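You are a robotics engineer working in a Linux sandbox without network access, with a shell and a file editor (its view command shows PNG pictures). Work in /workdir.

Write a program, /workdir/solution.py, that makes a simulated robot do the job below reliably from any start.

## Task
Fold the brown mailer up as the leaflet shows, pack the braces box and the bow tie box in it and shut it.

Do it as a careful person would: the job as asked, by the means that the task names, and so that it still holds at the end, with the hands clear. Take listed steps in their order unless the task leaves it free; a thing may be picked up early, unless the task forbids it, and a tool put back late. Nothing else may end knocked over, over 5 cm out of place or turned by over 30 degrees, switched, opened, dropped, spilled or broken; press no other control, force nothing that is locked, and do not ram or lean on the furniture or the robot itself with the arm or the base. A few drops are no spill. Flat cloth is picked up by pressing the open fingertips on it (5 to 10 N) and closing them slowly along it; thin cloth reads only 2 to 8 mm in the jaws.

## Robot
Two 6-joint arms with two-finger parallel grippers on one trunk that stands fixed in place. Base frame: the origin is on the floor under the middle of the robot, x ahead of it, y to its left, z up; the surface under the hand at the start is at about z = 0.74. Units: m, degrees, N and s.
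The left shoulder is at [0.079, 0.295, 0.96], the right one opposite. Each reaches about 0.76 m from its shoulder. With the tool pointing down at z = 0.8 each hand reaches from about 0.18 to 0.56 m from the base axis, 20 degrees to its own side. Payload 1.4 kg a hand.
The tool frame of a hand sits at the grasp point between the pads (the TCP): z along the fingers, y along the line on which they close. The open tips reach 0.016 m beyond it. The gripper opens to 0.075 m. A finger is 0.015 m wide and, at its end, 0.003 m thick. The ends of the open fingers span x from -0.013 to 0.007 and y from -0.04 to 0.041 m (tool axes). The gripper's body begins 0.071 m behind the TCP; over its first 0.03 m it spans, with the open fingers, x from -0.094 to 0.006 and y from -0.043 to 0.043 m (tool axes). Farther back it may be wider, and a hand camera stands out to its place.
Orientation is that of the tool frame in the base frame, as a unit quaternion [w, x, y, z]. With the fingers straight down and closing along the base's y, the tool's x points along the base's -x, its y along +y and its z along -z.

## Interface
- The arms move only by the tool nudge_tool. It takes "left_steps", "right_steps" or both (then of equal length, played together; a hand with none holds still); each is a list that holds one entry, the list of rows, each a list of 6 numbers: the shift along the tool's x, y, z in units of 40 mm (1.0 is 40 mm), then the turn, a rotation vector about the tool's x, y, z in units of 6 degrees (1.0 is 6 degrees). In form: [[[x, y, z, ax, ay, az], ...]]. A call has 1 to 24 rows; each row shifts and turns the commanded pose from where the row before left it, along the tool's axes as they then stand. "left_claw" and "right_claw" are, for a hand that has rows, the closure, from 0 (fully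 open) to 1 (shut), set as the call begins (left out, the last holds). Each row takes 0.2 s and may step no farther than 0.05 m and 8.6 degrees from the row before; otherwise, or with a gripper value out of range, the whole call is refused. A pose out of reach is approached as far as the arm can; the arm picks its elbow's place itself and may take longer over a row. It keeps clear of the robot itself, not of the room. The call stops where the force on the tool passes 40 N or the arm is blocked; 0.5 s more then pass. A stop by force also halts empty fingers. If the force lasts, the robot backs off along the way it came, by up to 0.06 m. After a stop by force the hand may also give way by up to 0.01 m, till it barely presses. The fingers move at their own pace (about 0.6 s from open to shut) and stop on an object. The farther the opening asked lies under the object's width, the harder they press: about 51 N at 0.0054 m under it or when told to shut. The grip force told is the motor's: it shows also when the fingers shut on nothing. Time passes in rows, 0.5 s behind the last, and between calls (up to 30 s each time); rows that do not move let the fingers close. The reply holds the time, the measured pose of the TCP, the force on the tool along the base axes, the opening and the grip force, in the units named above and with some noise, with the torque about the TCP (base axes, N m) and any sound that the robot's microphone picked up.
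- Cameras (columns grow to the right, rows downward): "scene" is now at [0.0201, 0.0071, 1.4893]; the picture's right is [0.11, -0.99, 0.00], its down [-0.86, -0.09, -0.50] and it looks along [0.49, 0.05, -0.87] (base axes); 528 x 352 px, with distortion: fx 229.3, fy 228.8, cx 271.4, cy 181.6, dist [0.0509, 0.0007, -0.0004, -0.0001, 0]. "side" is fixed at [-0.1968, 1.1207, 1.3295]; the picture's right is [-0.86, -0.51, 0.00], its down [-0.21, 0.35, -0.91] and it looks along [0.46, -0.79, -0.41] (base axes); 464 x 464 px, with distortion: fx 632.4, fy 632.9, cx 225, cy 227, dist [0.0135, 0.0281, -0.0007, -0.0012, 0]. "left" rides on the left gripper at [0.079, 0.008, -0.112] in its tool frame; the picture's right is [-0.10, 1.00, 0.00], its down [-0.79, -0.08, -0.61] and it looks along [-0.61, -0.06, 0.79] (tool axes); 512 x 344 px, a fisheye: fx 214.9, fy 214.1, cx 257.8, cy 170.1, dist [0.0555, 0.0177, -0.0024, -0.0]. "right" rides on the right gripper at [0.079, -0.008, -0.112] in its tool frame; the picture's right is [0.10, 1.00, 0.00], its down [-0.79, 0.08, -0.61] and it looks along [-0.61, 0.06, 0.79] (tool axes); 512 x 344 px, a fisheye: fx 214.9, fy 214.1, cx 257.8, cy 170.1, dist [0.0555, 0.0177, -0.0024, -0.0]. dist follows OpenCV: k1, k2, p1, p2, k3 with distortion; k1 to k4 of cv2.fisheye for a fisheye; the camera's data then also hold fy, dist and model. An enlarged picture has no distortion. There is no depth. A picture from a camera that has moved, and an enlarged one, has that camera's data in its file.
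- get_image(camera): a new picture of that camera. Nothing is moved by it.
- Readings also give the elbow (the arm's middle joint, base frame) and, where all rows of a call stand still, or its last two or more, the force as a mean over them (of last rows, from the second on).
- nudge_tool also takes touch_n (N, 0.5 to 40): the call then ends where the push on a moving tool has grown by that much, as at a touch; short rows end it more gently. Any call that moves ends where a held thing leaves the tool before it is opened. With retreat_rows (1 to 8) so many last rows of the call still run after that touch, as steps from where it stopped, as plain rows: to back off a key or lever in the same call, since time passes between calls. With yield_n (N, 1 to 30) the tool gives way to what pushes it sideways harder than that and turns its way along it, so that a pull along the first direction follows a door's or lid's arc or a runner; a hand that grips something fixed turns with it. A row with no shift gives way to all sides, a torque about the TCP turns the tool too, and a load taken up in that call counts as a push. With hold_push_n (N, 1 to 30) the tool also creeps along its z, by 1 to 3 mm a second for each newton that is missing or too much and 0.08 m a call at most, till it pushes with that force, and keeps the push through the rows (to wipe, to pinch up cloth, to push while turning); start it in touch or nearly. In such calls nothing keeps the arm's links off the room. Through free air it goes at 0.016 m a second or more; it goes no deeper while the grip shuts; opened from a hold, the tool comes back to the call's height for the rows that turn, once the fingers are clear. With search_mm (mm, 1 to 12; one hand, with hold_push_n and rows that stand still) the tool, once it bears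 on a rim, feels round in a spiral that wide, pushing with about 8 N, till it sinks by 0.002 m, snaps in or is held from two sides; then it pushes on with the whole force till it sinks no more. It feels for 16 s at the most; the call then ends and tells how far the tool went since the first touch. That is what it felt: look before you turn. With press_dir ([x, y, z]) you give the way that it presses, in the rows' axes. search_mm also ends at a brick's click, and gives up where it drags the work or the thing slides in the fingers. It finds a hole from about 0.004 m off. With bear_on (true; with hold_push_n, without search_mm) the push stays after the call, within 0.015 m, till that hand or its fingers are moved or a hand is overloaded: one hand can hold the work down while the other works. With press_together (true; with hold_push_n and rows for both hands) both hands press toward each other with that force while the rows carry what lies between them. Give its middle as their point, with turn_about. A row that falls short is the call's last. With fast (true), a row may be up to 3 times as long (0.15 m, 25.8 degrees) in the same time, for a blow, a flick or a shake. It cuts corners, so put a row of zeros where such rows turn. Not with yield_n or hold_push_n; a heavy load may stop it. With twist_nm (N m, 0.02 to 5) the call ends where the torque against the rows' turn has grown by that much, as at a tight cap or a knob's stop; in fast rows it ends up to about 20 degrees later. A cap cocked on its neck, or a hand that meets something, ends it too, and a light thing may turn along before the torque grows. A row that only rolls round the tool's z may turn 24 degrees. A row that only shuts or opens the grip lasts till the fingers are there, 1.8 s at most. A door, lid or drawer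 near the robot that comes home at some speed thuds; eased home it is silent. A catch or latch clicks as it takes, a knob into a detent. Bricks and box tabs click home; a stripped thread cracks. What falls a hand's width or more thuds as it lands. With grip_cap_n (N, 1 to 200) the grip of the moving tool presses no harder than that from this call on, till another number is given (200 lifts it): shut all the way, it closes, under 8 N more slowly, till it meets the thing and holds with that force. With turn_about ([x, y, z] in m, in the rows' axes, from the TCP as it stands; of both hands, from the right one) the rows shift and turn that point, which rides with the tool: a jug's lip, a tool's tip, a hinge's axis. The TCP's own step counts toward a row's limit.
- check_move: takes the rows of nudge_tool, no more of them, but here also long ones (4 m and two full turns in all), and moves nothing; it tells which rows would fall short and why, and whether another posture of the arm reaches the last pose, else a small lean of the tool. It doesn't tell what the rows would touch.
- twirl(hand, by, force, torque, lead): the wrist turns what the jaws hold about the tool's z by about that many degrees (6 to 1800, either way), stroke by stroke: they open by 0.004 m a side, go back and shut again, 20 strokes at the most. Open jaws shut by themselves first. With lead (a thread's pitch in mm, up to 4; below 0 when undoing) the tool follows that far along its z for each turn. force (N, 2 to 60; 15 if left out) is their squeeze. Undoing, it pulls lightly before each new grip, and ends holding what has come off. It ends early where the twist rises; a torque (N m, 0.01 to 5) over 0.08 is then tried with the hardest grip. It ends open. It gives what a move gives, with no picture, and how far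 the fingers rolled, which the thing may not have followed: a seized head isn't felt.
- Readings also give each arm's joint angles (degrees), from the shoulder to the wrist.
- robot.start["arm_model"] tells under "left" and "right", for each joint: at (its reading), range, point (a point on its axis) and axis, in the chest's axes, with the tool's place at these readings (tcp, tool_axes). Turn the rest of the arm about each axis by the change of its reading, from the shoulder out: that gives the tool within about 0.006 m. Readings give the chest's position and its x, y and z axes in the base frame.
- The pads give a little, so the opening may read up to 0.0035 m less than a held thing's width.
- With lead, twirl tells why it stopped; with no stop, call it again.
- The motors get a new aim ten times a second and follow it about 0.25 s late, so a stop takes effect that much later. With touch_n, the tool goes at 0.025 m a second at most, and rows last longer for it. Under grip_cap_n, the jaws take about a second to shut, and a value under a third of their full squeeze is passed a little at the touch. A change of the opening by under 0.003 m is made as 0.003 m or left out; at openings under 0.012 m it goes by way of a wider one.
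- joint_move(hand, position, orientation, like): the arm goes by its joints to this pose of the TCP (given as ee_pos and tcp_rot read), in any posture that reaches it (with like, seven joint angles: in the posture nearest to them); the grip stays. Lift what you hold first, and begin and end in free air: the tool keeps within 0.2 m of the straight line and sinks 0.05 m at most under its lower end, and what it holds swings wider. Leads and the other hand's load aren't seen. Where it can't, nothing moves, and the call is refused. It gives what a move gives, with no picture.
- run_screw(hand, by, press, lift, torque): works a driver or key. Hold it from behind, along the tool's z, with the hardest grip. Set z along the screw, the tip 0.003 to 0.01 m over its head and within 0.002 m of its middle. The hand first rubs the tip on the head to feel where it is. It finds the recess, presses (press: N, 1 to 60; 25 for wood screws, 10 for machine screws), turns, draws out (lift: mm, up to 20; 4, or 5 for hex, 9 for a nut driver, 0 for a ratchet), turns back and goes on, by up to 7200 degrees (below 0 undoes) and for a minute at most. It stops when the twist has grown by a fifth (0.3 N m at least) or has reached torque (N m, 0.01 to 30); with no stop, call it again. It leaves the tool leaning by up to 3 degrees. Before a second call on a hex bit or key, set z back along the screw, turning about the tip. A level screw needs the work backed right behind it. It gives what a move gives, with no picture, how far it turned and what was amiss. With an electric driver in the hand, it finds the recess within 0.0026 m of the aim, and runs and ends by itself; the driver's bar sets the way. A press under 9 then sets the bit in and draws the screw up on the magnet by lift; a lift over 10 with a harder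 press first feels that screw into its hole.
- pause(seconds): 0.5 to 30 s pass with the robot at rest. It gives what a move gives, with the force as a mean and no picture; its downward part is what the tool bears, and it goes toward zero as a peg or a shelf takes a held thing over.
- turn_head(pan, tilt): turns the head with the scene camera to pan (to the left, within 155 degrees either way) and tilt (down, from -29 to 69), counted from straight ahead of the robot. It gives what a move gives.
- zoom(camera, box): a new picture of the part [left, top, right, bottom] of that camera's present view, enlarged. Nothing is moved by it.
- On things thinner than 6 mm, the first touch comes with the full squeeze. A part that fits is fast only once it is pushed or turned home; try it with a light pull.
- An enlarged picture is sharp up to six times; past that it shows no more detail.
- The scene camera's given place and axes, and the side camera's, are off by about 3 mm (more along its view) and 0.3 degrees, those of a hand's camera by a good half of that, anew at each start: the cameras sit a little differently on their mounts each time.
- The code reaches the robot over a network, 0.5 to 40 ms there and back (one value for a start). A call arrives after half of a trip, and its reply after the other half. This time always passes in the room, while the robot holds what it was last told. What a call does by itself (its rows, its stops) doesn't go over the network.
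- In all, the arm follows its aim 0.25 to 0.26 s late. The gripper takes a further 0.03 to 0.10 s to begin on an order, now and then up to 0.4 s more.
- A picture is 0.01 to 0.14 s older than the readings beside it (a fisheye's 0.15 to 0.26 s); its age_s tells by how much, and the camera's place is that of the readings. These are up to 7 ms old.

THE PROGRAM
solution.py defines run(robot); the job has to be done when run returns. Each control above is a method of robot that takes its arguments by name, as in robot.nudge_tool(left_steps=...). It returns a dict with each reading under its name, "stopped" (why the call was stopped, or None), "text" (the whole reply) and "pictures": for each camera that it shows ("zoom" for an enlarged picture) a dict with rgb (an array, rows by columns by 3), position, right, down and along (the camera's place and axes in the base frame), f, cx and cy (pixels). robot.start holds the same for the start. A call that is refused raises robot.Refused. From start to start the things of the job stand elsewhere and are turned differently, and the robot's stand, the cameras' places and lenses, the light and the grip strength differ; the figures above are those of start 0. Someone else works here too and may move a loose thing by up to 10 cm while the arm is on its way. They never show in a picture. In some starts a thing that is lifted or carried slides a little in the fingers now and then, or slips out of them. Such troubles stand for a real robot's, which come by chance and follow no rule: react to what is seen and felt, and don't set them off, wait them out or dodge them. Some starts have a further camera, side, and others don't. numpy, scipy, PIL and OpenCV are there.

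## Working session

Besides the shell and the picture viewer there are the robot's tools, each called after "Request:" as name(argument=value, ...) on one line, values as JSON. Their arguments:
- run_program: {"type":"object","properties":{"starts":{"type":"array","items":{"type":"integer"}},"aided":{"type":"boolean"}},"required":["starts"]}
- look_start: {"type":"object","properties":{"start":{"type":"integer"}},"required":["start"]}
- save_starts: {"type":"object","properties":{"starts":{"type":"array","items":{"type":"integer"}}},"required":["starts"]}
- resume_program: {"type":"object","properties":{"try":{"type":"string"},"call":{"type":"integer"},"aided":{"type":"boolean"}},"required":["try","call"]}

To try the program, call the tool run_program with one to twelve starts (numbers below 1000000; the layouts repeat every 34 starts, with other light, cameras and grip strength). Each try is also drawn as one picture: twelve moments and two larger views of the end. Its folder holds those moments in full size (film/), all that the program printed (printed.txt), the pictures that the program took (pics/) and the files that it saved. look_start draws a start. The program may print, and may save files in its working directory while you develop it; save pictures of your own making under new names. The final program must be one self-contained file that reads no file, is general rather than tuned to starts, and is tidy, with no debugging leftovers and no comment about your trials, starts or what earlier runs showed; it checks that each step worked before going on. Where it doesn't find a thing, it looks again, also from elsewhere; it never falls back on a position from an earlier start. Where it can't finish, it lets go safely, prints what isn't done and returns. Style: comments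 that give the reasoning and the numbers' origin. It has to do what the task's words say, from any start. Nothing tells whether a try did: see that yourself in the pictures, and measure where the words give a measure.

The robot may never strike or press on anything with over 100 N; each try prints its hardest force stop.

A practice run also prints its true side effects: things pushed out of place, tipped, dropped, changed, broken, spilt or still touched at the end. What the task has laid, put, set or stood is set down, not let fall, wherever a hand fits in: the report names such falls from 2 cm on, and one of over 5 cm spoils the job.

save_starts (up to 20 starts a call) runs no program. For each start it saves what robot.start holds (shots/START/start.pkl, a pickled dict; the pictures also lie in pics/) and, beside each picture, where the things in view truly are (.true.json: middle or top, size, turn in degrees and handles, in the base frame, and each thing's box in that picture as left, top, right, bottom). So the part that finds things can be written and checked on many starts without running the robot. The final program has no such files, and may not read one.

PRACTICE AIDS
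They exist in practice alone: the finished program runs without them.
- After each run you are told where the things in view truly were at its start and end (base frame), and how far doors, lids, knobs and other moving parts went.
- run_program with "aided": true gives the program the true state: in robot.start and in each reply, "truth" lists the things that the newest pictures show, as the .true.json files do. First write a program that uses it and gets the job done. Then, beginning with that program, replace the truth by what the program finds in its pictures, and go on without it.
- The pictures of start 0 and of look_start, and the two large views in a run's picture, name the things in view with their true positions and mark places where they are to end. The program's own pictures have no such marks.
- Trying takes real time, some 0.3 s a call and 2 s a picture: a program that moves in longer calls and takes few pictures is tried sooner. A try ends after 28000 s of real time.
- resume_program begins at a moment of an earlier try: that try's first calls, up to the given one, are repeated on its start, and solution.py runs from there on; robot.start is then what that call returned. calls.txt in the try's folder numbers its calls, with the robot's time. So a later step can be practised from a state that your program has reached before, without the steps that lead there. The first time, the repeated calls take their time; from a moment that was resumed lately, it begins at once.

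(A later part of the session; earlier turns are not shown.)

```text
start 14: the program ran to its end; ended at 985 s after 628 calls; force stops 0; side effects: none; picture: runs/089_start14/film.png
truly, at the start (base frame, m): brown mailer middle [0.467, -0.06, 0.741], turned -78.0 degrees; braces box middle [0.462, -0.351, 0.749], turned 73.0 degrees; brown mailer inside top [0.471, -0.059, 0.743], turned -78.0 degrees; bow tie box middle [0.512, 0.343, 0.749], turned 11.0 degrees; brown mailer right inner wall middle [0.507, -0.247, 0.741], turned to 0.0 degrees (shut 90.0, open 0.0); brown mailer right front ear middle [0.408, -0.19, 0.741], turned to -0.0 degrees (shut 90.0, open 0.0); brown mailer right wall top middle [0.5, -0.214, 0.741], turned to 0.0 degrees (shut 90.0, open 0.0); brown mailer left inner wall middle [0.428, 0.127, 0.741], turned to 0.0 degrees (shut 90.0, open 0.0)
truly, at the end (base frame, m): brown mailer middle [0.382, -0.007, 0.741], turned -91.0 degrees; braces box middle [0.381, -0.009, 0.752], turned 89.0 degrees; brown mailer inside top [0.386, -0.007, 0.743], turned -91.0 degrees; bow tie box middle [0.382, -0.005, 0.77], turned -91.0 degrees; brown mailer right wall top middle [0.381, -0.097, 0.803], turned to 87.6 degrees (shut 90.0, open 0.0); brown mailer left wall top middle [0.383, 0.084, 0.802], turned to 91.6 degrees (shut 90.0, open 0.0); brown mailer right front ear middle [0.349, -0.096, 0.771], turned to 89.5 degrees (shut 90.0, open 0.0); brown mailer right outer wall middle [0.381, -0.1, 0.772], turned to 89.5 degrees (shut 90.0, open 0.0); brown mailer right inner wall middle [0.381, -0.093, 0.773], turned to 91.7 degrees (shut 90.0, open 0.0); brown mailer left front ear middle [0.351, 0.084, 0.771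], turned to 89.5 degrees (shut 90.0, open 0.0); brown mailer right lid wing middle [0.382, -0.088, 0.778], turned to 91.8 degrees (shut 90.0, open 0.0); brown mailer left outer wall middle [0.383, 0.087, 0.772], turned to 89.6 degrees (shut 90.0, open 0.0); brown mailer right back ear middle [0.412, -0.097, 0.77], turned to 89.5 degrees (shut 90.0, open 0.0); brown mailer left inner wall middle [0.383, 0.08, 0.772], turned to 87.7 degrees (shut 90.0, open 0.0); brown mailer left lid wing middle [0.383, 0.074, 0.778], turned to 93.4 degrees (shut 90.0, open 0.0); brown mailer left back ear middle [0.414, 0.083, 0.77], turned to 89.5 degrees (shut 90.0, open 0.0)
truly, parts that move: brown mailer right inner wall turns from 90 (shut) to 0 (open) degrees: 0 at the start, -1.5 to 102.2 on the way, 91.7 at the end; brown mailer right front ear turns from 90 (shut) to 0 (open) degrees: -0 at the start, -27.9 to 149.7 on the way, 89.5 at the end; brown mailer right wall top turns from 90 (shut) to 0 (open) degrees: 0 at the start, 0 to 98.5 on the way, 87.6 at the end; brown mailer left inner wall turns from 90 (shut) to 0 (open) degrees: 0 at the start, 0 to 101.2 on the way, 87.7 at the end; brown mailer right outer wall turns from 90 (shut) to 0 (open) degrees: -0 at the start, -0.2 to 90.4 on the way, 89.5 at the end; brown mailer left front ear turns from 90 (shut) to 0 (open) degrees: -0 at the start, -20.3 to 147.3 on the way, 89.5 at the end; brown mailer left outer wall turns from 90 (shut) to 0 (open) degrees: -0 at the start, -0 to 90.4 on the way, 89.6 at the end; brown mailer left wall top turns from 90 (shut) to 0 (open) degrees: 0 at the start, -0.1 to 99.2 on the way, 91.6 at the end

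start 15: the program ran to its end; ended at 961 s after 598 calls; force stops 2, the hardest at 40 N; side effects: none; picture: runs/089_start15/film.png
truly, at the start (base frame, m): brown mailer middle [0.519, -0.137, 0.741], turned 28.0 degrees; braces box middle [0.564, -0.394, 0.749], turned 14.0 degrees; brown mailer inside top [0.517, -0.134, 0.743], turned 28.0 degrees; bow tie box middle [0.505, 0.376, 0.749], turned 108.0 degrees; brown mailer left inner wall middle [0.35, -0.227, 0.741], turned to 0.0 degrees (shut 90.0, open 0.0); brown mailer left back ear middle [0.377, -0.115, 0.741], turned to 0.0 degrees (shut 90.0, open 0.0); brown mailer left wall top middle [0.38, -0.211, 0.741], turned to 0.0 degrees (shut 90.0, open 0.0); brown mailer left outer wall middle [0.409, -0.195, 0.741], turned to -0.0 degrees (shut 90.0, open 0.0); brown mailer left lid wing middle [0.346, -0.033, 0.741], turned to 0.0 degrees (shut 90.0, open 0.0); brown mailer left front ear middle [0.458, -0.267, 0.741], turned to -0.0 degrees (shut 90.0, open 0.0); brown mailer back wall middle [0.478, -0.06, 0.741], turned to -0.0 degrees (shut 90.0, open 0.0); brown mailer lid middle [0.438, 0.015, 0.741], turned to -0.0 degrees (shut 90.0, open 0.0); brown mailer tuck flap middle [0.4, 0.087, 0.741], turned to -0.0 degrees (shut 90.0, open 0.0); brown mailer front wall middle [0.56, -0.214, 0.741], turned to 0.0 degrees (shut 90.0, open 0.0); brown mailer right lid wing middle [0.53, 0.065, 0.741], turned to 0.0 degrees (shut 90.0, open 0.0); brown mailer right back ear middle [0.58, -0.008, 0.741], turned to 0.0 degrees (shut 90.0, open 0.0)
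truly, at the end (base frame, m): brown mailer middle [0.378, -0.009, 0.741], turned -92.0 degrees; braces box middle [0.375, -0.013, 0.752], turned 89.0 degrees; brown mailer inside top [0.382, -0.009, 0.743], turned -92.0 degrees; bow tie box middle [0.377, -0.009, 0.77], turned -92.0 degrees; brown mailer right wall top middle [0.375, -0.1, 0.803], turned to 82.5 degrees (shut 90.0, open 0.0); brown mailer left wall top middle [0.38, 0.081, 0.802], turned to 91.2 degrees (shut 90.0, open 0.0); brown mailer right front ear middle [0.343, -0.099, 0.771], turned to 89.5 degrees (shut 90.0, open 0.0); brown mailer right outer wall middle [0.375, -0.103, 0.772], turned to 89.6 degrees (shut 90.0, open 0.0); brown mailer right inner wall middle [0.375, -0.096, 0.773], turned to 96.8 degrees (shut 90.0, open 0.0); brown mailer left front ear middle [0.348, 0.082, 0.771], turned to 89.5 degrees (shut 90.0, open 0.0); brown mailer left outer wall middle [0.38, 0.084, 0.772], turned to 89.6 degrees (shut 90.0, open 0.0); brown mailer right lid wing middle [0.376, -0.09, 0.778], turned to 93.7 degrees (shut 90.0, open 0.0); brown mailer right back ear middle [0.406, -0.1, 0.77], turned to 89.5 degrees (shut 90.0, open 0.0); brown mailer left inner wall middle [0.38, 0.077, 0.772], turned to 88.1 degrees (shut 90.0, open 0.0); brown mailer left lid wing middle [0.381, 0.071, 0.778], turned to 93.6 degrees (shut 90.0, open 0.0); brown mailer left back ear middle [0.411, 0.08, 0.77], turned to 89.5 degrees (shut 90.0, open 0.0)
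truly, parts that move: brown mailer left inner wall turns from 90 (shut) to 0 (open) degrees: 0 at the start, 0 to 109.6 on the way, 88.1 at the end; brown mailer left back ear turns from 90 (shut) to 0 (open) degrees: 0 at the start, -47.7 to 140.5 on the way, 89.5 at the end; brown mailer left wall top turns from 90 (shut) to 0 (open) degrees: 0 at the start, -0.1 to 99.5 on the way, 91.2 at the end; brown mailer left outer wall turns from 90 (shut) to 0 (open) degrees: -0 at the start, -0 to 90.4 on the way, 89.6 at the end; brown mailer left lid wing turns from 90 (shut) to 0 (open) degrees: 0 at the start, 0 to 158.4 on the way, 93.6 at the end; brown mailer left front ear turns from 90 (shut) to 0 (open) degrees: -0 at the start, -12.2 to 148.4 on the way, 89.5 at the end; brown mailer back wall turns from 90 (shut) to 0 (open) degrees: -0 at the start, -0.2 to 153.6 on the way, 91.2 at the end; brown mailer lid turns from 90 (shut) to 0 (open) degrees: -0 at the start, -74.2 to 91.2 on the way, 91.2 at the end

start 16: the program ran to its end; ended at 1053 s after 654 calls; force stops 0; side effects: wj mailer is still touched; picture: runs/089_start16/film.png
truly, at the start (base frame, m): brown mailer middle [0.395, 0.029, 0.741], turned -44.0 degrees; braces box middle [0.38, -0.296, 0.749], turned 103.0 degrees; brown mailer inside top [0.397, 0.031, 0.743], turned -44.0 degrees; bow tie box middle [0.487, 0.408, 0.749], turned 73.0 degrees; brown mailer front wall middle [0.334, -0.034, 0.741], turned to 0.0 degrees (shut 90.0, open 0.0); brown mailer left front ear middle [0.253, 0.047, 0.741], turned to -0.0 degrees (shut 90.0, open 0.0); brown mailer right front ear middle [0.418, -0.113, 0.741], turned to -0.0 degrees (shut 90.0, open 0.0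); brown mailer left outer wall middle [0.306, 0.115, 0.741], turned to -0.0 degrees (shut 90.0, open 0.0); brown mailer left wall top middle [0.281, 0.138, 0.741], turned to 0.0 degrees (shut 90.0, open 0.0); brown mailer left inner wall middle [0.257, 0.161, 0.741], turned to 0.0 degrees (shut 90.0, open 0.0); brown mailer left back ear middle [0.372, 0.17, 0.741], turned to 0.0 degrees (shut 90.0, open 0.0); brown mailer right outer wall middle [0.484, -0.058, 0.741], turned to -0.0 degrees (shut 90.0, open 0.0); brown mailer right wall top middle [0.508, -0.081, 0.741], turned to 0.0 degrees (shut 90.0, open 0.0); brown mailer back wall middle [0.455, 0.091, 0.741], turned to -0.0 degrees (shut 90.0, open 0.0); brown mailer left lid wing middle [0.44, 0.226, 0.741], turned to 0.0 degrees (shut 90.0, open 0.0); brown mailer right inner wall middle [0.532, -0.104, 0.741], turned to 0.0 degrees (shut 90.0, open 0.0)
truly, at the end (base frame, m): brown mailer middle [0.233, 0.422, 0.801], turned -5.0 degrees; braces box middle [0.258, 0.41, 0.793], turned 177.0 degrees; brown mailer inside top [0.234, 0.426, 0.802], turned -5.0 degrees; bow tie box middle [0.27, 0.41, 0.806], turned -2.0 degrees; brown mailer left wall top middle [0.203, 0.424, 0.906], turned to 84.2 degrees (shut 90.0, open 0.0); brown mailer left lid wing middle [0.206, 0.42, 0.895], turned to 94.0 degrees (shut 90.0, open 0.0); brown mailer lid middle [0.282, 0.421, 0.86], turned to 72.9 degrees (shut 90.0, open 0.0); brown mailer left inner wall middle [0.187, 0.425, 0.88], turned to 95.1 degrees (shut 90.0, open 0.0); brown mailer left outer wall middle [0.181, 0.426, 0.884], turned to 89.6 degrees (shut 90.0, open 0.0); brown mailer left back ear middle [0.185, 0.457, 0.881], turned to 89.5 degrees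 (shut 90.0, open 0.0); brown mailer left front ear middle [0.18, 0.394, 0.881], turned to 89.5 degrees (shut 90.0, open 0.0); brown mailer tuck flap middle [0.27, 0.367, 0.851], turned to 101.7 degrees (shut 90.0, open 0.0); brown mailer back wall middle [0.257, 0.476, 0.824], turned to 90.8 degrees (shut 90.0, open 0.0); brown mailer front wall middle [0.247, 0.363, 0.824], turned to 89.3 degrees (shut 90.0, open 0.0); brown mailer right lid wing middle [0.331, 0.41, 0.79], turned to 87.9 degrees (shut 90.0, open 0.0); brown mailer right wall top middle [0.341, 0.413, 0.79], turned to 85.8 degrees (shut 90.0, open 0.0)
truly, parts that move: brown mailer front wall turns from 90 (shut) to 0 (open) degrees: 0 at the start, 0 to 147.7 on the way, 89.3 at the end; brown mailer left front ear turns from 90 (shut) to 0 (open) degrees: -0 at the start, -23.2 to 147.1 on the way, 89.5 at the end; brown mailer right front ear turns from 90 (shut) to 0 (open) degrees: -0 at the start, -30 to 148.5 on the way, 89.5 at the end; brown mailer left outer wall turns from 90 (shut) to 0 (open) degrees: -0 at the start, -0 to 90.4 on the way, 89.6 at the end; brown mailer left wall top turns from 90 (shut) to 0 (open) degrees: 0 at the start, -0.2 to 99.3 on the way, 84.2 at the end; brown mailer left inner wall turns from 90 (shut) to 0 (open) degrees: 0 at the start, -0.1 to 109.9 on the way, 95.1 at the end; brown mailer left back ear turns from 90 (shut) to 0 (open) degrees: 0 at the start, -47.8 to 143.7 on the way, 89.5 at the end; brown mailer right outer wall turns from 90 (shut) to 0 (open) degrees: -0 at the start, -0.3 to 90.4 on the way, 89.6 at the end

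start 17: the program ran to its end; ended at 953 s after 588 calls; force stops 0; side effects: none; picture: runs/089_start17/film.png
truly, at the start (base frame, m): brown mailer middle [0.453, 0.07, 0.741], turned -151.0 degrees; braces box middle [0.453, -0.288, 0.749], turned -117.0 degrees; brown mailer inside top [0.455, 0.067, 0.743], turned -151.0 degrees; bow tie box middle [0.425, 0.322, 0.749], turned 155.0 degrees; brown mailer front wall middle [0.411, 0.146, 0.741], turned to 0.0 degrees (shut 90.0, open 0.0); brown mailer right front ear middle [0.311, 0.089, 0.741], turned to -0.0 degrees (shut 90.0, open 0.0); brown mailer right outer wall middle [0.345, 0.01, 0.741], turned to -0.0 degrees (shut 90.0, open 0.0); brown mailer left front ear middle [0.512, 0.201, 0.741], turned to -0.0 degrees (shut 90.0, open 0.0); brown mailer right wall top middle [0.315, -0.006, 0.741], turned to 0.0 degrees (shut 90.0, open 0.0); brown mailer right inner wall middle [0.286, -0.023, 0.741], turned to 0.0 degrees (shut 90.0, open 0.0); brown mailer left outer wall middle [0.562, 0.13, 0.741], turned to -0.0 degrees (shut 90.0, open 0.0); brown mailer right back ear middle [0.394, -0.061, 0.741], turned to 0.0 degrees (shut 90.0, open 0.0); brown mailer back wall middle [0.496, -0.006, 0.741], turned to -0.0 degrees (shut 90.0, open 0.0); brown mailer left wall top middle [0.591, 0.147, 0.741], turned to 0.0 degrees (shut 90.0, open 0.0); brown mailer right lid wing middle [0.446, -0.132, 0.741], turned to 0.0 degrees (shut 90.0, open 0.0); brown mailer left back ear middle [0.595, 0.051, 0.741], turned to 0.0 degrees (shut 90.0, open 0.0)
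truly, at the end (base frame, m): brown mailer middle [0.374, 0.009, 0.741], turned -90.0 degrees; braces box middle [0.373, 0.008, 0.752], turned -89.0 degrees; brown mailer inside top [0.378, 0.009, 0.743], turned -90.0 degrees; bow tie box middle [0.373, 0.008, 0.77], turned 90.0 degrees; brown mailer left wall top middle [0.374, 0.099, 0.803], turned to 87.3 degrees (shut 90.0, open 0.0); brown mailer left front ear middle [0.342, 0.099, 0.771], turned to 89.5 degrees (shut 90.0, open 0.0); brown mailer left outer wall middle [0.374, 0.102, 0.772], turned to 89.6 degrees (shut 90.0, open 0.0); brown mailer right wall top middle [0.374, -0.081, 0.803], turned to 83.4 degrees (shut 90.0, open 0.0); brown mailer left inner wall middle [0.374, 0.095, 0.773], turned to 92.0 degrees (shut 90.0, open 0.0); brown mailer left lid wing middle [0.374, 0.09, 0.778], turned to 92.6 degrees (shut 90.0, open 0.0); brown mailer left back ear middle [0.404, 0.099, 0.77], turned to 89.5 degrees (shut 90.0, open 0.0); brown mailer right front ear middle [0.342, -0.081, 0.771], turned to 89.5 degrees (shut 90.0, open 0.0); brown mailer right outer wall middle [0.374, -0.085, 0.772], turned to 89.6 degrees (shut 90.0, open 0.0); brown mailer right inner wall middle [0.374, -0.077, 0.773], turned to 95.9 degrees (shut 90.0, open 0.0); brown mailer right lid wing middle [0.375, -0.072, 0.778], turned to 93.7 degrees (shut 90.0, open 0.0); brown mailer right back ear middle [0.405, -0.081, 0.77], turned to 89.5 degrees (shut 90.0, open 0.0)
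truly, parts that move: brown mailer front wall turns from 90 (shut) to 0 (open) degrees: 0 at the start, 0 to 146.2 on the way, 89.2 at the end; brown mailer right front ear turns from 90 (shut) to 0 (open) degrees: -0 at the start, -26.8 to 149.5 on the way, 89.5 at the end; brown mailer right outer wall turns from 90 (shut) to 0 (open) degrees: -0 at the start, -0.3 to 90.4 on the way, 89.6 at the end; brown mailer left front ear turns from 90 (shut) to 0 (open) degrees: -0 at the start, -18.6 to 147.1 on the way, 89.5 at the end; brown mailer right wall top turns from 90 (shut) to 0 (open) degrees: 0 at the start, -0.1 to 99 on the way, 83.4 at the end; brown mailer right inner wall turns from 90 (shut) to 0 (open) degrees: 0 at the start, -2.2 to 109.6 on the way, 95.9 at the end; brown mailer left outer wall turns from 90 (shut) to 0 (open) degrees: -0 at the start, -0 to 90.4 on the way, 89.6 at the end; brown mailer right back ear turns from 90 (shut) to 0 (open) degrees: 0 at the start, -49.1 to 139.7 on the way, 89.5 at the end

start 18: the program ran to its end; ended at 72 s after 92 calls; force stops 0; side effects: none; picture: runs/089_start18/film.png
truly, at the start (base frame, m): brown mailer middle [0.39, -0.023, 0.741], turned -71.0 degrees; braces box middle [0.448, -0.342, 0.749], turned 10.0 degrees; brown mailer inside top [0.394, -0.022, 0.743], turned -71.0 degrees; bow tie box middle [0.579, 0.23, 0.749], turned -99.0 degrees; brown mailer right front ear middle [0.347, -0.16, 0.741], turned to -0.0 degrees (shut 90.0, open 0.0); brown mailer right outer wall middle [0.431, -0.141, 0.741], turned to -0.0 degrees (shut 90.0, open 0.0); brown mailer right wall top middle [0.442, -0.173, 0.741], turned to 0.0 degrees (shut 90.0, open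 0.0); brown mailer right inner wall middle [0.452, -0.204, 0.741], turned to 0.0 degrees (shut 90.0, open 0.0); brown mailer front wall middle [0.308, -0.052, 0.741], turned to 0.0 degrees (shut 90.0, open 0.0); brown mailer right back ear middle [0.509, -0.104, 0.741], turned to 0.0 degrees (shut 90.0, open 0.0); brown mailer back wall middle [0.473, 0.005, 0.741], turned to -0.0 degrees (shut 90.0, open 0.0); brown mailer left front ear middle [0.272, 0.057, 0.741], turned to -0.0 degrees (shut 90.0, open 0.0); brown mailer right lid wing middle [0.588, -0.066, 0.741], turned to 0.0 degrees (shut 90.0, open 0.0); brown mailer left outer wall middle [0.35, 0.094, 0.741], turned to -0.0 degrees (shut 90.0, open 0.0); brown mailer lid middle [0.553, 0.033, 0.741], turned to -0.0 degrees (shut 90.0, open 0.0); brown mailer left back ear middle [0.434, 0.113, 0.741], turned to 0.0 degrees (shut 90.0, open 0.0)
truly, at the end (base frame, m): brown mailer middle [0.39, -0.023, 0.741], turned -71.0 degrees; braces box middle [0.448, -0.342, 0.749], turned 10.0 degrees; brown mailer inside top [0.394, -0.022, 0.743], turned -71.0 degrees; bow tie box middle [0.579, 0.23, 0.749], turned -99.0 degrees; brown mailer right inner wall middle [0.452, -0.204, 0.741], turned to 0.0 degrees (shut 90.0, open 0.0); brown mailer right front ear middle [0.347, -0.16, 0.741], turned to -0.0 degrees (shut 90.0, open 0.0); brown mailer left inner wall middle [0.328, 0.157, 0.741], turned to 0.0 degrees (shut 90.0, open 0.0); brown mailer right wall top middle [0.442, -0.173, 0.741], turned to 0.0 degrees (shut 90.0, open 0.0); brown mailer left wall top middle [0.339, 0.126, 0.741], turned to 0.0 degrees (shut 90.0, open 0.0); brown mailer right outer wall middle [0.431, -0.141, 0.741], turned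 to -0.0 degrees (shut 90.0, open 0.0); brown mailer left outer wall middle [0.35, 0.094, 0.741], turned to -0.0 degrees (shut 90.0, open 0.0)
truly, parts that move: brown mailer right front ear turns from 90 (shut) to 0 (open) degrees: -0 at the start, -0 to -0 on the way, -0 at the end; brown mailer right outer wall turns from 90 (shut) to 0 (open) degrees: -0 at the start, -0 to -0 on the way, -0 at the end; brown mailer right wall top turns from 90 (shut) to 0 (open) degrees: 0 at the start, 0 to 0 on the way, 0 at the end; brown mailer right inner wall turns from 90 (shut) to 0 (open) degrees: 0 at the start, 0 to 0 on the way, 0 at the end; brown mailer front wall turns from 90 (shut) to 0 (open) degrees: 0 at the start, 0 to 0 on the way, 0 at the end; brown mailer right back ear turns from 90 (shut) to 0 (open) degrees: 0 at the start, 0 to 0 on the way, 0 at the end; brown mailer back wall turns from 90 (shut) to 0 (open) degrees: -0 at the start, -0 to -0 on the way, -0 at the end; brown mailer left front ear turns from 90 (shut) to 0 (open) degrees: -0 at the start, -0 to -0 on the way, -0 at the end

start 20: the program ran to its end; ended at 1058 s after 673 calls; force stops 1, the hardest at 40 N; side effects: none; picture: runs/089_start20/film.png
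truly, at the start (base frame, m): brown mailer middle [0.427, 0.084, 0.741], turned -65.0 degrees; braces box middle [0.435, -0.225, 0.749], turned -173.0 degrees; brown mailer inside top [0.431, 0.086, 0.743], turned -65.0 degrees; bow tie box middle [0.479, 0.365, 0.749], turned 11.0 degrees; brown mailer left inner wall middle [0.347, 0.257, 0.741], turned to 0.0 degrees (shut 90.0, open 0.0); brown mailer left wall top middle [0.361, 0.227, 0.741], turned to 0.0 degrees (shut 90.0, open 0.0); brown mailer left outer wall middle [0.375, 0.196, 0.741], turned to -0.0 degrees (shut 90.0, open 0.0); brown mailer left back ear middle [0.456, 0.224, 0.741], turned to 0.0 degrees (shut 90.0, open 0.0); brown mailer left front ear middle [0.301, 0.152, 0.741], turned to -0.0 degrees (shut 90.0, open 0.0); brown mailer left lid wing middle [0.54, 0.251, 0.741], turned to 0.0 degrees (shut 90.0, open 0.0); brown mailer front wall middle [0.348, 0.047, 0.741], turned to 0.0 degrees (shut 90.0, open 0.0); brown mailer right front ear middle [0.397, -0.056, 0.741], turned to -0.0 degrees (shut 90.0, open 0.0); brown mailer back wall middle [0.506, 0.121, 0.741], turned to -0.0 degrees (shut 90.0, open 0.0); brown mailer lid middle [0.583, 0.156, 0.741], turned to -0.0 degrees (shut 90.0, open 0.0); brown mailer right outer wall middle [0.479, -0.029, 0.741], turned to -0.0 degrees (shut 90.0, open 0.0); brown mailer right wall top middle [0.493, -0.059, 0.741], turned to 0.0 degrees (shut 90.0, open 0.0)
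truly, at the end (base frame, m): brown mailer middle [0.389, -0.003, 0.741], turned -90.0 degrees; braces box middle [0.389, -0.006, 0.752], turned -90.0 degrees; brown mailer inside top [0.393, -0.003, 0.743], turned -90.0 degrees; bow tie box middle [0.391, -0.002, 0.77], turned -90.0 degrees; brown mailer right wall top middle [0.389, -0.093, 0.803], turned to 87.1 degrees (shut 90.0, open 0.0); brown mailer left wall top middle [0.389, 0.087, 0.802], turned to 91.5 degrees (shut 90.0, open 0.0); brown mailer right front ear middle [0.357, -0.093, 0.771], turned to 89.5 degrees (shut 90.0, open 0.0); brown mailer left front ear middle [0.357, 0.087, 0.771], turned to 89.5 degrees (shut 90.0, open 0.0); brown mailer left outer wall middle [0.389, 0.09, 0.772], turned to 89.6 degrees (shut 90.0, open 0.0); brown mailer right outer wall middle [0.389, -0.097, 0.772], turned to 89.6 degrees (shut 90.0, open 0.0); brown mailer right inner wall middle [0.389, -0.09, 0.773], turned to 92.2 degrees (shut 90.0, open 0.0); brown mailer left inner wall middle [0.389, 0.083, 0.772], turned to 87.8 degrees (shut 90.0, open 0.0); brown mailer left lid wing middle [0.39, 0.078, 0.778], turned to 92.5 degrees (shut 90.0, open 0.0); brown mailer right lid wing middle [0.39, -0.084, 0.778], turned to 93.2 degrees (shut 90.0, open 0.0); brown mailer left back ear middle [0.42, 0.087, 0.77], turned to 89.5 degrees (shut 90.0, open 0.0); brown mailer right back ear middle [0.42, -0.093, 0.77], turned to 89.5 degrees (shut 90.0, open 0.0)
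truly, parts that move: brown mailer left inner wall turns from 90 (shut) to 0 (open) degrees: 0 at the start, -0.1 to 110.1 on the way, 87.8 at the end; brown mailer left wall top turns from 90 (shut) to 0 (open) degrees: 0 at the start, -0.2 to 98.6 on the way, 91.5 at the end; brown mailer left outer wall turns from 90 (shut) to 0 (open) degrees: -0 at the start, -0 to 90.3 on the way, 89.6 at the end; brown mailer left back ear turns from 90 (shut) to 0 (open) degrees: 0 at the start, -48.7 to 141.9 on the way, 89.5 at the end; brown mailer left front ear turns from 90 (shut) to 0 (open) degrees: -0 at the start, -29.5 to 147.3 on the way, 89.5 at the end; brown mailer left lid wing turns from 90 (shut) to 0 (open) degrees: 0 at the start, 0 to 156.8 on the way, 92.5 at the end; brown mailer front wall turns from 90 (shut) to 0 (open) degrees: 0 at the start, 0 to 149.5 on the way, 89.2 at the end; brown mailer right front ear turns from 90 (shut) to 0 (open) degrees: -0 at the start, -38.8 to 149.5 on the way, 89.5 at the end

start 33: the program ran to its end; ended at 978 s after 600 calls; force stops 0; side effects: none; picture: runs/089_start33/film.png
truly, at the start (base frame, m): brown mailer middle [0.35, -0.066, 0.741], turned -94.0 degrees; braces box middle [0.349, -0.449, 0.749], turned 81.0 degrees; brown mailer inside top [0.354, -0.066, 0.743], turned -94.0 degrees; bow tie box middle [0.418, 0.261, 0.749], turned -157.0 degrees; brown mailer right inner wall middle [0.336, -0.256, 0.741], turned to 0.0 degrees (shut 90.0, open 0.0); brown mailer left wall top middle [0.362, 0.092, 0.741], turned to 0.0 degrees (shut 90.0, open 0.0); brown mailer left outer wall middle [0.359, 0.058, 0.741], turned to -0.0 degrees (shut 90.0, open 0.0);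 brown mailer left front ear middle [0.273, 0.055, 0.741], turned to -0.0 degrees (shut 90.0, open 0.0); brown mailer right wall top middle [0.338, -0.223, 0.741], turned to 0.0 degrees (shut 90.0, open 0.0); brown mailer left inner wall middle [0.364, 0.125, 0.741], turned to 0.0 degrees (shut 90.0, open 0.0); brown mailer right outer wall middle [0.341, -0.189, 0.741], turned to -0.0 degrees (shut 90.0, open 0.0); brown mailer right back ear middle [0.427, -0.187, 0.741], turned to 0.0 degrees (shut 90.0, open 0.0); brown mailer left back ear middle [0.444, 0.042, 0.741], turned to 0.0 degrees (shut 90.0, open 0.0); brown mailer right front ear middle [0.256, -0.174, 0.741], turned to -0.0 degrees (shut 90.0, open 0.0); brown mailer front wall middle [0.263, -0.059, 0.741], turned to -0.0 degrees (shut 90.0, open 0.0); brown mailer back wall middle [0.437, -0.072, 0.741], turned to -0.0 degrees (shut 90.0, open 0.0)
truly, at the end (base frame, m): brown mailer middle [0.372, -0.003, 0.741], turned -90.0 degrees; braces box middle [0.37, -0.003, 0.752], turned 90.0 degrees; brown mailer inside top [0.376, -0.003, 0.743], turned -90.0 degrees; bow tie box middle [0.371, -0.005, 0.77], turned 91.0 degrees; brown mailer right wall top middle [0.372, -0.094, 0.803], turned to 81.8 degrees (shut 90.0, open 0.0); brown mailer left wall top middle [0.371, 0.087, 0.803], turned to 81.7 degrees (shut 90.0, open 0.0); brown mailer right front ear middle [0.34, -0.094, 0.771], turned to 89.5 degrees (shut 90.0, open 0.0); brown mailer right outer wall middle [0.372, -0.097, 0.772], turned to 89.6 degrees (shut 90.0, open 0.0); brown mailer right inner wall middle [0.372, -0.09, 0.773], turned to 97.5 degrees (shut 90.0, open 0.0); brown mailer left front ear middle [0.339, 0.087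, 0.771], turned to 89.5 degrees (shut 90.0, open 0.0); brown mailer right lid wing middle [0.373, -0.084, 0.778], turned to 93.8 degrees (shut 90.0, open 0.0); brown mailer left outer wall middle [0.371, 0.09, 0.772], turned to 89.6 degrees (shut 90.0, open 0.0); brown mailer right back ear middle [0.403, -0.093, 0.77], turned to 89.5 degrees (shut 90.0, open 0.0); brown mailer left inner wall middle [0.371, 0.083, 0.773], turned to 97.5 degrees (shut 90.0, open 0.0); brown mailer left lid wing middle [0.372, 0.077, 0.778], turned to 95.0 degrees (shut 90.0, open 0.0); brown mailer left back ear middle [0.402, 0.087, 0.77], turned to 89.5 degrees (shut 90.0, open 0.0)
truly, parts that move: brown mailer right inner wall turns from 90 (shut) to 0 (open) degrees: 0 at the start, -1.9 to 110.1 on the way, 97.5 at the end; brown mailer left wall top turns from 90 (shut) to 0 (open) degrees: 0 at the start, -0.2 to 98.3 on the way, 81.7 at the end; brown mailer left outer wall turns from 90 (shut) to 0 (open) degrees: -0 at the start, -0 to 90.4 on the way, 89.6 at the end; brown mailer left front ear turns from 90 (shut) to 0 (open) degrees: -0 at the start, -20.4 to 149.7 on the way, 89.5 at the end; brown mailer right wall top turns from 90 (shut) to 0 (open) degrees: 0 at the start, 0 to 98.3 on the way, 81.8 at the end; brown mailer left inner wall turns from 90 (shut) to 0 (open) degrees: 0 at the start, -0.1 to 108.9 on the way, 97.5 at the end; brown mailer right outer wall turns from 90 (shut) to 0 (open) degrees: -0 at the start, -0.2 to 90.4 on the way, 89.6 at the end; brown mailer right back ear turns from 90 (shut) to 0 (open) degrees: 0 at the start, -49.3 to 141.3 on the way, 89.5 at the end
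```

```bash
cd /workdir; W=130 dev/S 089 'TROUBLE|  end|down False' | sed 's/(the readings are from.*//'
```

```text
[10] park1 call 62 t 48 STOPPED park2 the left hand cannot reach there ['park:351', 'pick:278', 'draw_nearer:308', 'slide:200', 'move:176'] 
[12] close call 616 t 974  
  end [383,-3,0 y-91 t0] B=91 lid=91 tuck=88 rw=92 lw=94 F=89
[13] pack2 call 586 t 951 STOPPED close it did not hold in 3 tries [] 
  end [261,433,0 y-3 t0] B=91 lid=68 tuck=104 rw=88 lw=92 F=89
  TROUBLE the hand slipped off the side wall []
  TROUBLE the hand slipped off the side wall []
[14] close call 628 t 985  
  end [382,-7,0 y-91 t0] B=91 lid=91 tuck=88 rw=92 lw=93 F=89
[15] close call 598 t 961  
  end [378,-9,0 y-92 t0] B=91 lid=91 tuck=88 rw=94 lw=94 F=89
[16] pack2 call 579 t 938 STOPPED close it did not hold in 3 tries [] 
  end [232,422,60 y-5 t40] B=91 lid=74 tuck=101 rw=88 lw=94 F=89
  TROUBLE the hand slipped off the side wall []
  TROUBLE the hand slipped off the side wall []
[17] close call 588 t 953  
  end [374,9,0 y-90 t0] B=91 lid=91 tuck=88 rw=94 lw=93 F=89
[18] calibrate call 62 t 50 STOPPED park1 the braces box could not be picked up ['park:351'] 
[20] close call 673 t 1058  
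  TROUBLE stopped in row 8 (left hand): the force on the tool passed its limit at 40 N 
  end [389,-3,0 y-90 t0] B=91 lid=91 tuck=88 rw=93 lw=92 F=89
[33] close call 600 t 978  
  end [372,-3,0 y-90 t0] B=91 lid=91 tuck=88 rw=94 lw=95 F=89
```

```bash
cd /workdir; wc -l src/*.py; cat src/pack.py
```

```text
  211 src/arm.py
  335 src/fold.py
   86 src/geom.py
  361 src/job.py
   73 src/mailer.py
  160 src/pack.py
  317 src/see.py
 1543 total
from fold import *
# ---
TRIES = 3


class Packer(Folder):
    def is_packed(self, name):
        """Whether the box's colour shows in the mailer's mouth: lying flat in there, it fills a quarter of it."""
        mouth = self.view.cover([slab([(80, 50), (-80, 50), (-80, -50), (80, -50)], 0)], self.box.shifted(64 * UP))
        log('  share', name, round(np.average(self.view.looks_like[name], weights=mouth), 2))  # DEV
        return np.average(self.view.looks_like[name], weights=mouth) > 0.1

    def pack(self, name, height):
        self.find_goods(name)
        side = 230 * np.sign((self.box.inv() * self.goods[name].p)[0])
        stops = [(side, -15, 16), (side, -15, 82), (0, -15, 82), (0, 3, 82), (0, 3, height + 10), (0, 3, height + 1)]
        hand, grasp, route = self.pick(name, [[self.box * Pose(stop, rot((4, 0, 0))) for stop in stops]])
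        arm, ways = self.arms[hand], [stop * grasp for stop in route]
        done = (self.carry(hand, name, arm.aim.shifted(16 * UP), *ways[:4], step=20)
                and self.carry(hand, name, ways[4], (ways[5], -2 * UP), step=6))
        log('  down', done, hand, arm.gap, self.finger_place(hand), T(), R.T[name]['centre'], R.T[name]['tilt'])  # DEV
        if not done:
            self.lower(hand, name)
        self.go(hand, arm.aim, gap=GOODS[name][1] + 7)
        high = arm.aim.shifted((ways[3].p[2] + 20 - arm.aim.p[2]) * UP)
        self.go(hand, high, *[way.shifted(20 * UP) for way in ways[2:0:-1] if abs(self.finger_place(hand)[0]) < 150], step=15)
        self.rest(hand)

    def fork(self, lid, radius, gap=75, lean=14, push=(0, 0, 0)):
        """The far finger behind the lid, the near one in front of the tuck flap."""
        frame = panel_poses({"back": 89, "lid": lid})["lid"]
        spot = frame * (5, 117.5 + radius, 0)
        if lid < lean:
            spot = frame * (5, 227.2, 0) + (109.7 - radius) * vec(0, sin(lean), -cos(lean))
        pose, push = self.way("right", spot, 15, lean, roll=90, push=push)
        return pose.shifted(self.box.R @ rot((0, 15, 0)) @ rot((lean, 0, 0)) @ (0, -gap / 2, 0)), push

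    def close_lid(self):
        k = ('B', 'lid', 'tuck', 'rw', 'lw', 'F')  # DEV
        arm = self.arms["right"]
        self.hold("left", (88, -22), 42, 6, roll=0, force=24, height=64)
        if self.finger_place("left")[2] < 48:
            raise Stopped("the hand slipped off the side wall")
        pose, push = self.fork(-48, 92)
        self.approach("right", (pose.shifted(self.box.R @ (0, 10, 0)), push), gap=75, back=70, up=35)
        self.go("right", *[self.fork(lid, radius, 75, lean, (0, -2 * cos(lid), -2 * sin(lid))) for lid, radius, lean in
                           ((-26, 85, 12), (0, 85, 8), (15, 88, 2), (30, 88, -2), (44, 84, -2), (51, 68, 3))], step=10)
        log('  over', T(*k), arm.force)  # DEV
        offset = np.zeros(3)
        for lid, radius, gap, lean in ((51, 67, 58, 4), (51, 66, 44, 6), (57, 66, 44, 12), (64, 66, 44, 19), (71, 66, 44, 24),
                                       (76, 66, 49, 14), (80, 68, 56, 5), (84, 72, 70, -2)):
            pose, push = self.fork(lid, radius, gap, lean, -4 * UP)
            self.go("right", (pose.shifted(offset), push), gap=gap, step=6, turn=4)
            miss = pose * TIP - arm.pose * TIP
            offset[:2] += 0.7 * miss[:2]
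            log('  ', lid, T(*k), arm.force, round(arm.gap), miss)  # DEV
        self.release("left")
        self.go("right", self.fork(90, 75, 75, -5, -10 * UP), gap=75, step=6)
        self.folds.update(lid=90, tuck=90)
        self.withdraw("right", back=30, up=70)
        log('  tucked', T(*k))  # DEV
        self.track()
        self.hold("right", (0, -32), 12, 12, force=22, height=64)
        self.wait(3)
        log('  pressed home', T(*k))  # DEV
        self.release("right")
        log('  end', T(*k))  # DEV

    def is_shut(self):
        """Whether the lid is evenly lit over the whole 113 mm of the mouth.

        Seen from the head, each 10 degrees that it stands open leave a dark band of 10 mm along the front wall.
        """
        x, y = np.meshgrid(np.r_[-75:-67, 68:76], np.arange(-70.0, 70))
        uv = self.view.project(self.box * np.c_[x.ravel(), y.ravel(), np.full(x.size, 64)]).reshape(*x.shape, 2)
        light, card = (self.view.sample(image, uv) for image in (self.view.green, self.view.looks_like["mailer"]))
        lit = (card * ramp(light / np.median(light[40:100], 0), 0.7, 0.9)).sum(0).mean()
        log('  lit', round(lit, 1))  # DEV
        return self.folds["lid"] > 30 and lit > 107.5

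    def clear_hands(self):
        """After a mishap: lets go and backs each hand out along its fingers, the one that holds the work down last."""
        for hand in sorted(HANDS, key=lambda h: -self.arms[h].push[2]):
            arm = self.arms[hand]
            if (arm.pose * TIP)[2] < TABLE + 240:
                with suppress(Stopped):
                    self.go(hand, arm.aim)
                    if 1 < arm.gap < 60:
                        self.go(hand, arm.aim, gap=arm.gap + 15)
                for _ in range(2):
                    with suppress(Stopped):
                        self.go(hand, arm.aim * Pose((0, 0, -30)), step=10)
                for _ in range(3):
                    with suppress(Stopped):
                        self.go(hand, arm.aim.shifted(30 * UP))
            self.rest(hand)

    def achieve(self, done, place, creases, step, *arguments):
        """Repeats a step at its working place until the creases that it moves are measured to be right."""
        for _ in range(TRIES):
            if done():
                return
            try:
                if place:
                    self.bring(on_table(place, 0, -90))
                step(*arguments)
            except Stopped as trouble:
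                log('  TROUBLE', trouble, where_from(trouble))  # DEV
                self.clear_hands()
            self.track(*creases)
        if not done():
            raise Stopped(f"it did not hold in {TRIES} tries")

    def bend(self, crease, least, place, others, step, *arguments):
        try:
            self.achieve(lambda: self.folds.get(crease, 0) >= least, place, [crease, *others], step, *arguments)
        except Stopped:
            # The later folds pull in a crease that stays a few degrees short.
            if self.folds.get(crease, 0) < 0.9 * least:
                raise

    def steps(self):
        yield "find the blank and the goods", self.survey
        yield "calibrate the arms", self.calibrate
        for name in GOODS:
            yield f"clear the {name} from the working place", self.park, name
        yield "slide the blank to the working place", self.place_blank
        yield "calibrate the arms there", self.calibrate
        near, far = self.work_place(372).p[0], self.work_place().p[0]
        yield "lift a side flap's edge", self.bend, "right wall top", 18, None, [], self.cock_side, "right"
        yield "start the front wall", self.bend, "front", 17, far, [], self.start_wall, "front"
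        yield "start the back wall", self.bend, "back", 17, near, ["right wall top"], self.start_wall, "back"
        yield "raise the back wall", self.bend, "back", 84, near, ["lid", "left back ear", "right back ear"], self.fold_back
        yield "raise the front wall", self.bend, "front", 78, 440, ["left front ear", "right front ear"], self.fold_front
        for wall, place in (("front", 440), ("back", 372)):
            for hand in HANDS:
                yield f"fold the {hand} {wall} ear", self.bend, f"{hand} {wall} ear", 76, place, [wall], self.turn_ear, hand, wall
        for hand in ("right", "left"):
            yield (f"lock the {hand} wall", self.achieve, lambda: hand in self.locked, 372 if hand == "right" else 378,
                   [f"{hand} {part}" for part in ("outer wall", "wall top", "inner wall")], self.fold_side, hand)
        for hand in ("right", "left"):
            yield f"fold the {hand} wing", self.bend, f"{hand} wing", 86, 385, ["lid"], self.fold_wing, hand
        yield "fold the tuck flap", self.bend, "tuck", 76, 384, [], self.fold_tuck
        for name, height in zip(GOODS, (CARD, CARD + GOODS["braces box"][2])):
            yield f"pack the {name}", self.achieve, lambda: self.is_packed(name), 384, [], self.pack, name, height
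        yield "shut the lid", self.achieve, self.is_shut, 384, ["lid"], self.close_lid


def run(robot):
    job = Packer(robot)
    steps = job.steps()
    for aim, step, *arguments in steps:
        try:
            step(*arguments)
        except Stopped as trouble:
            with suppress(Stopped):
                job.clear_hands()
            print(f"Could not {aim}: {trouble}. Not done either: {', '.join(later for later, *_ in steps) or 'nothing else'}.")
            return
    print("The mailer is folded, packed and shut.")
```

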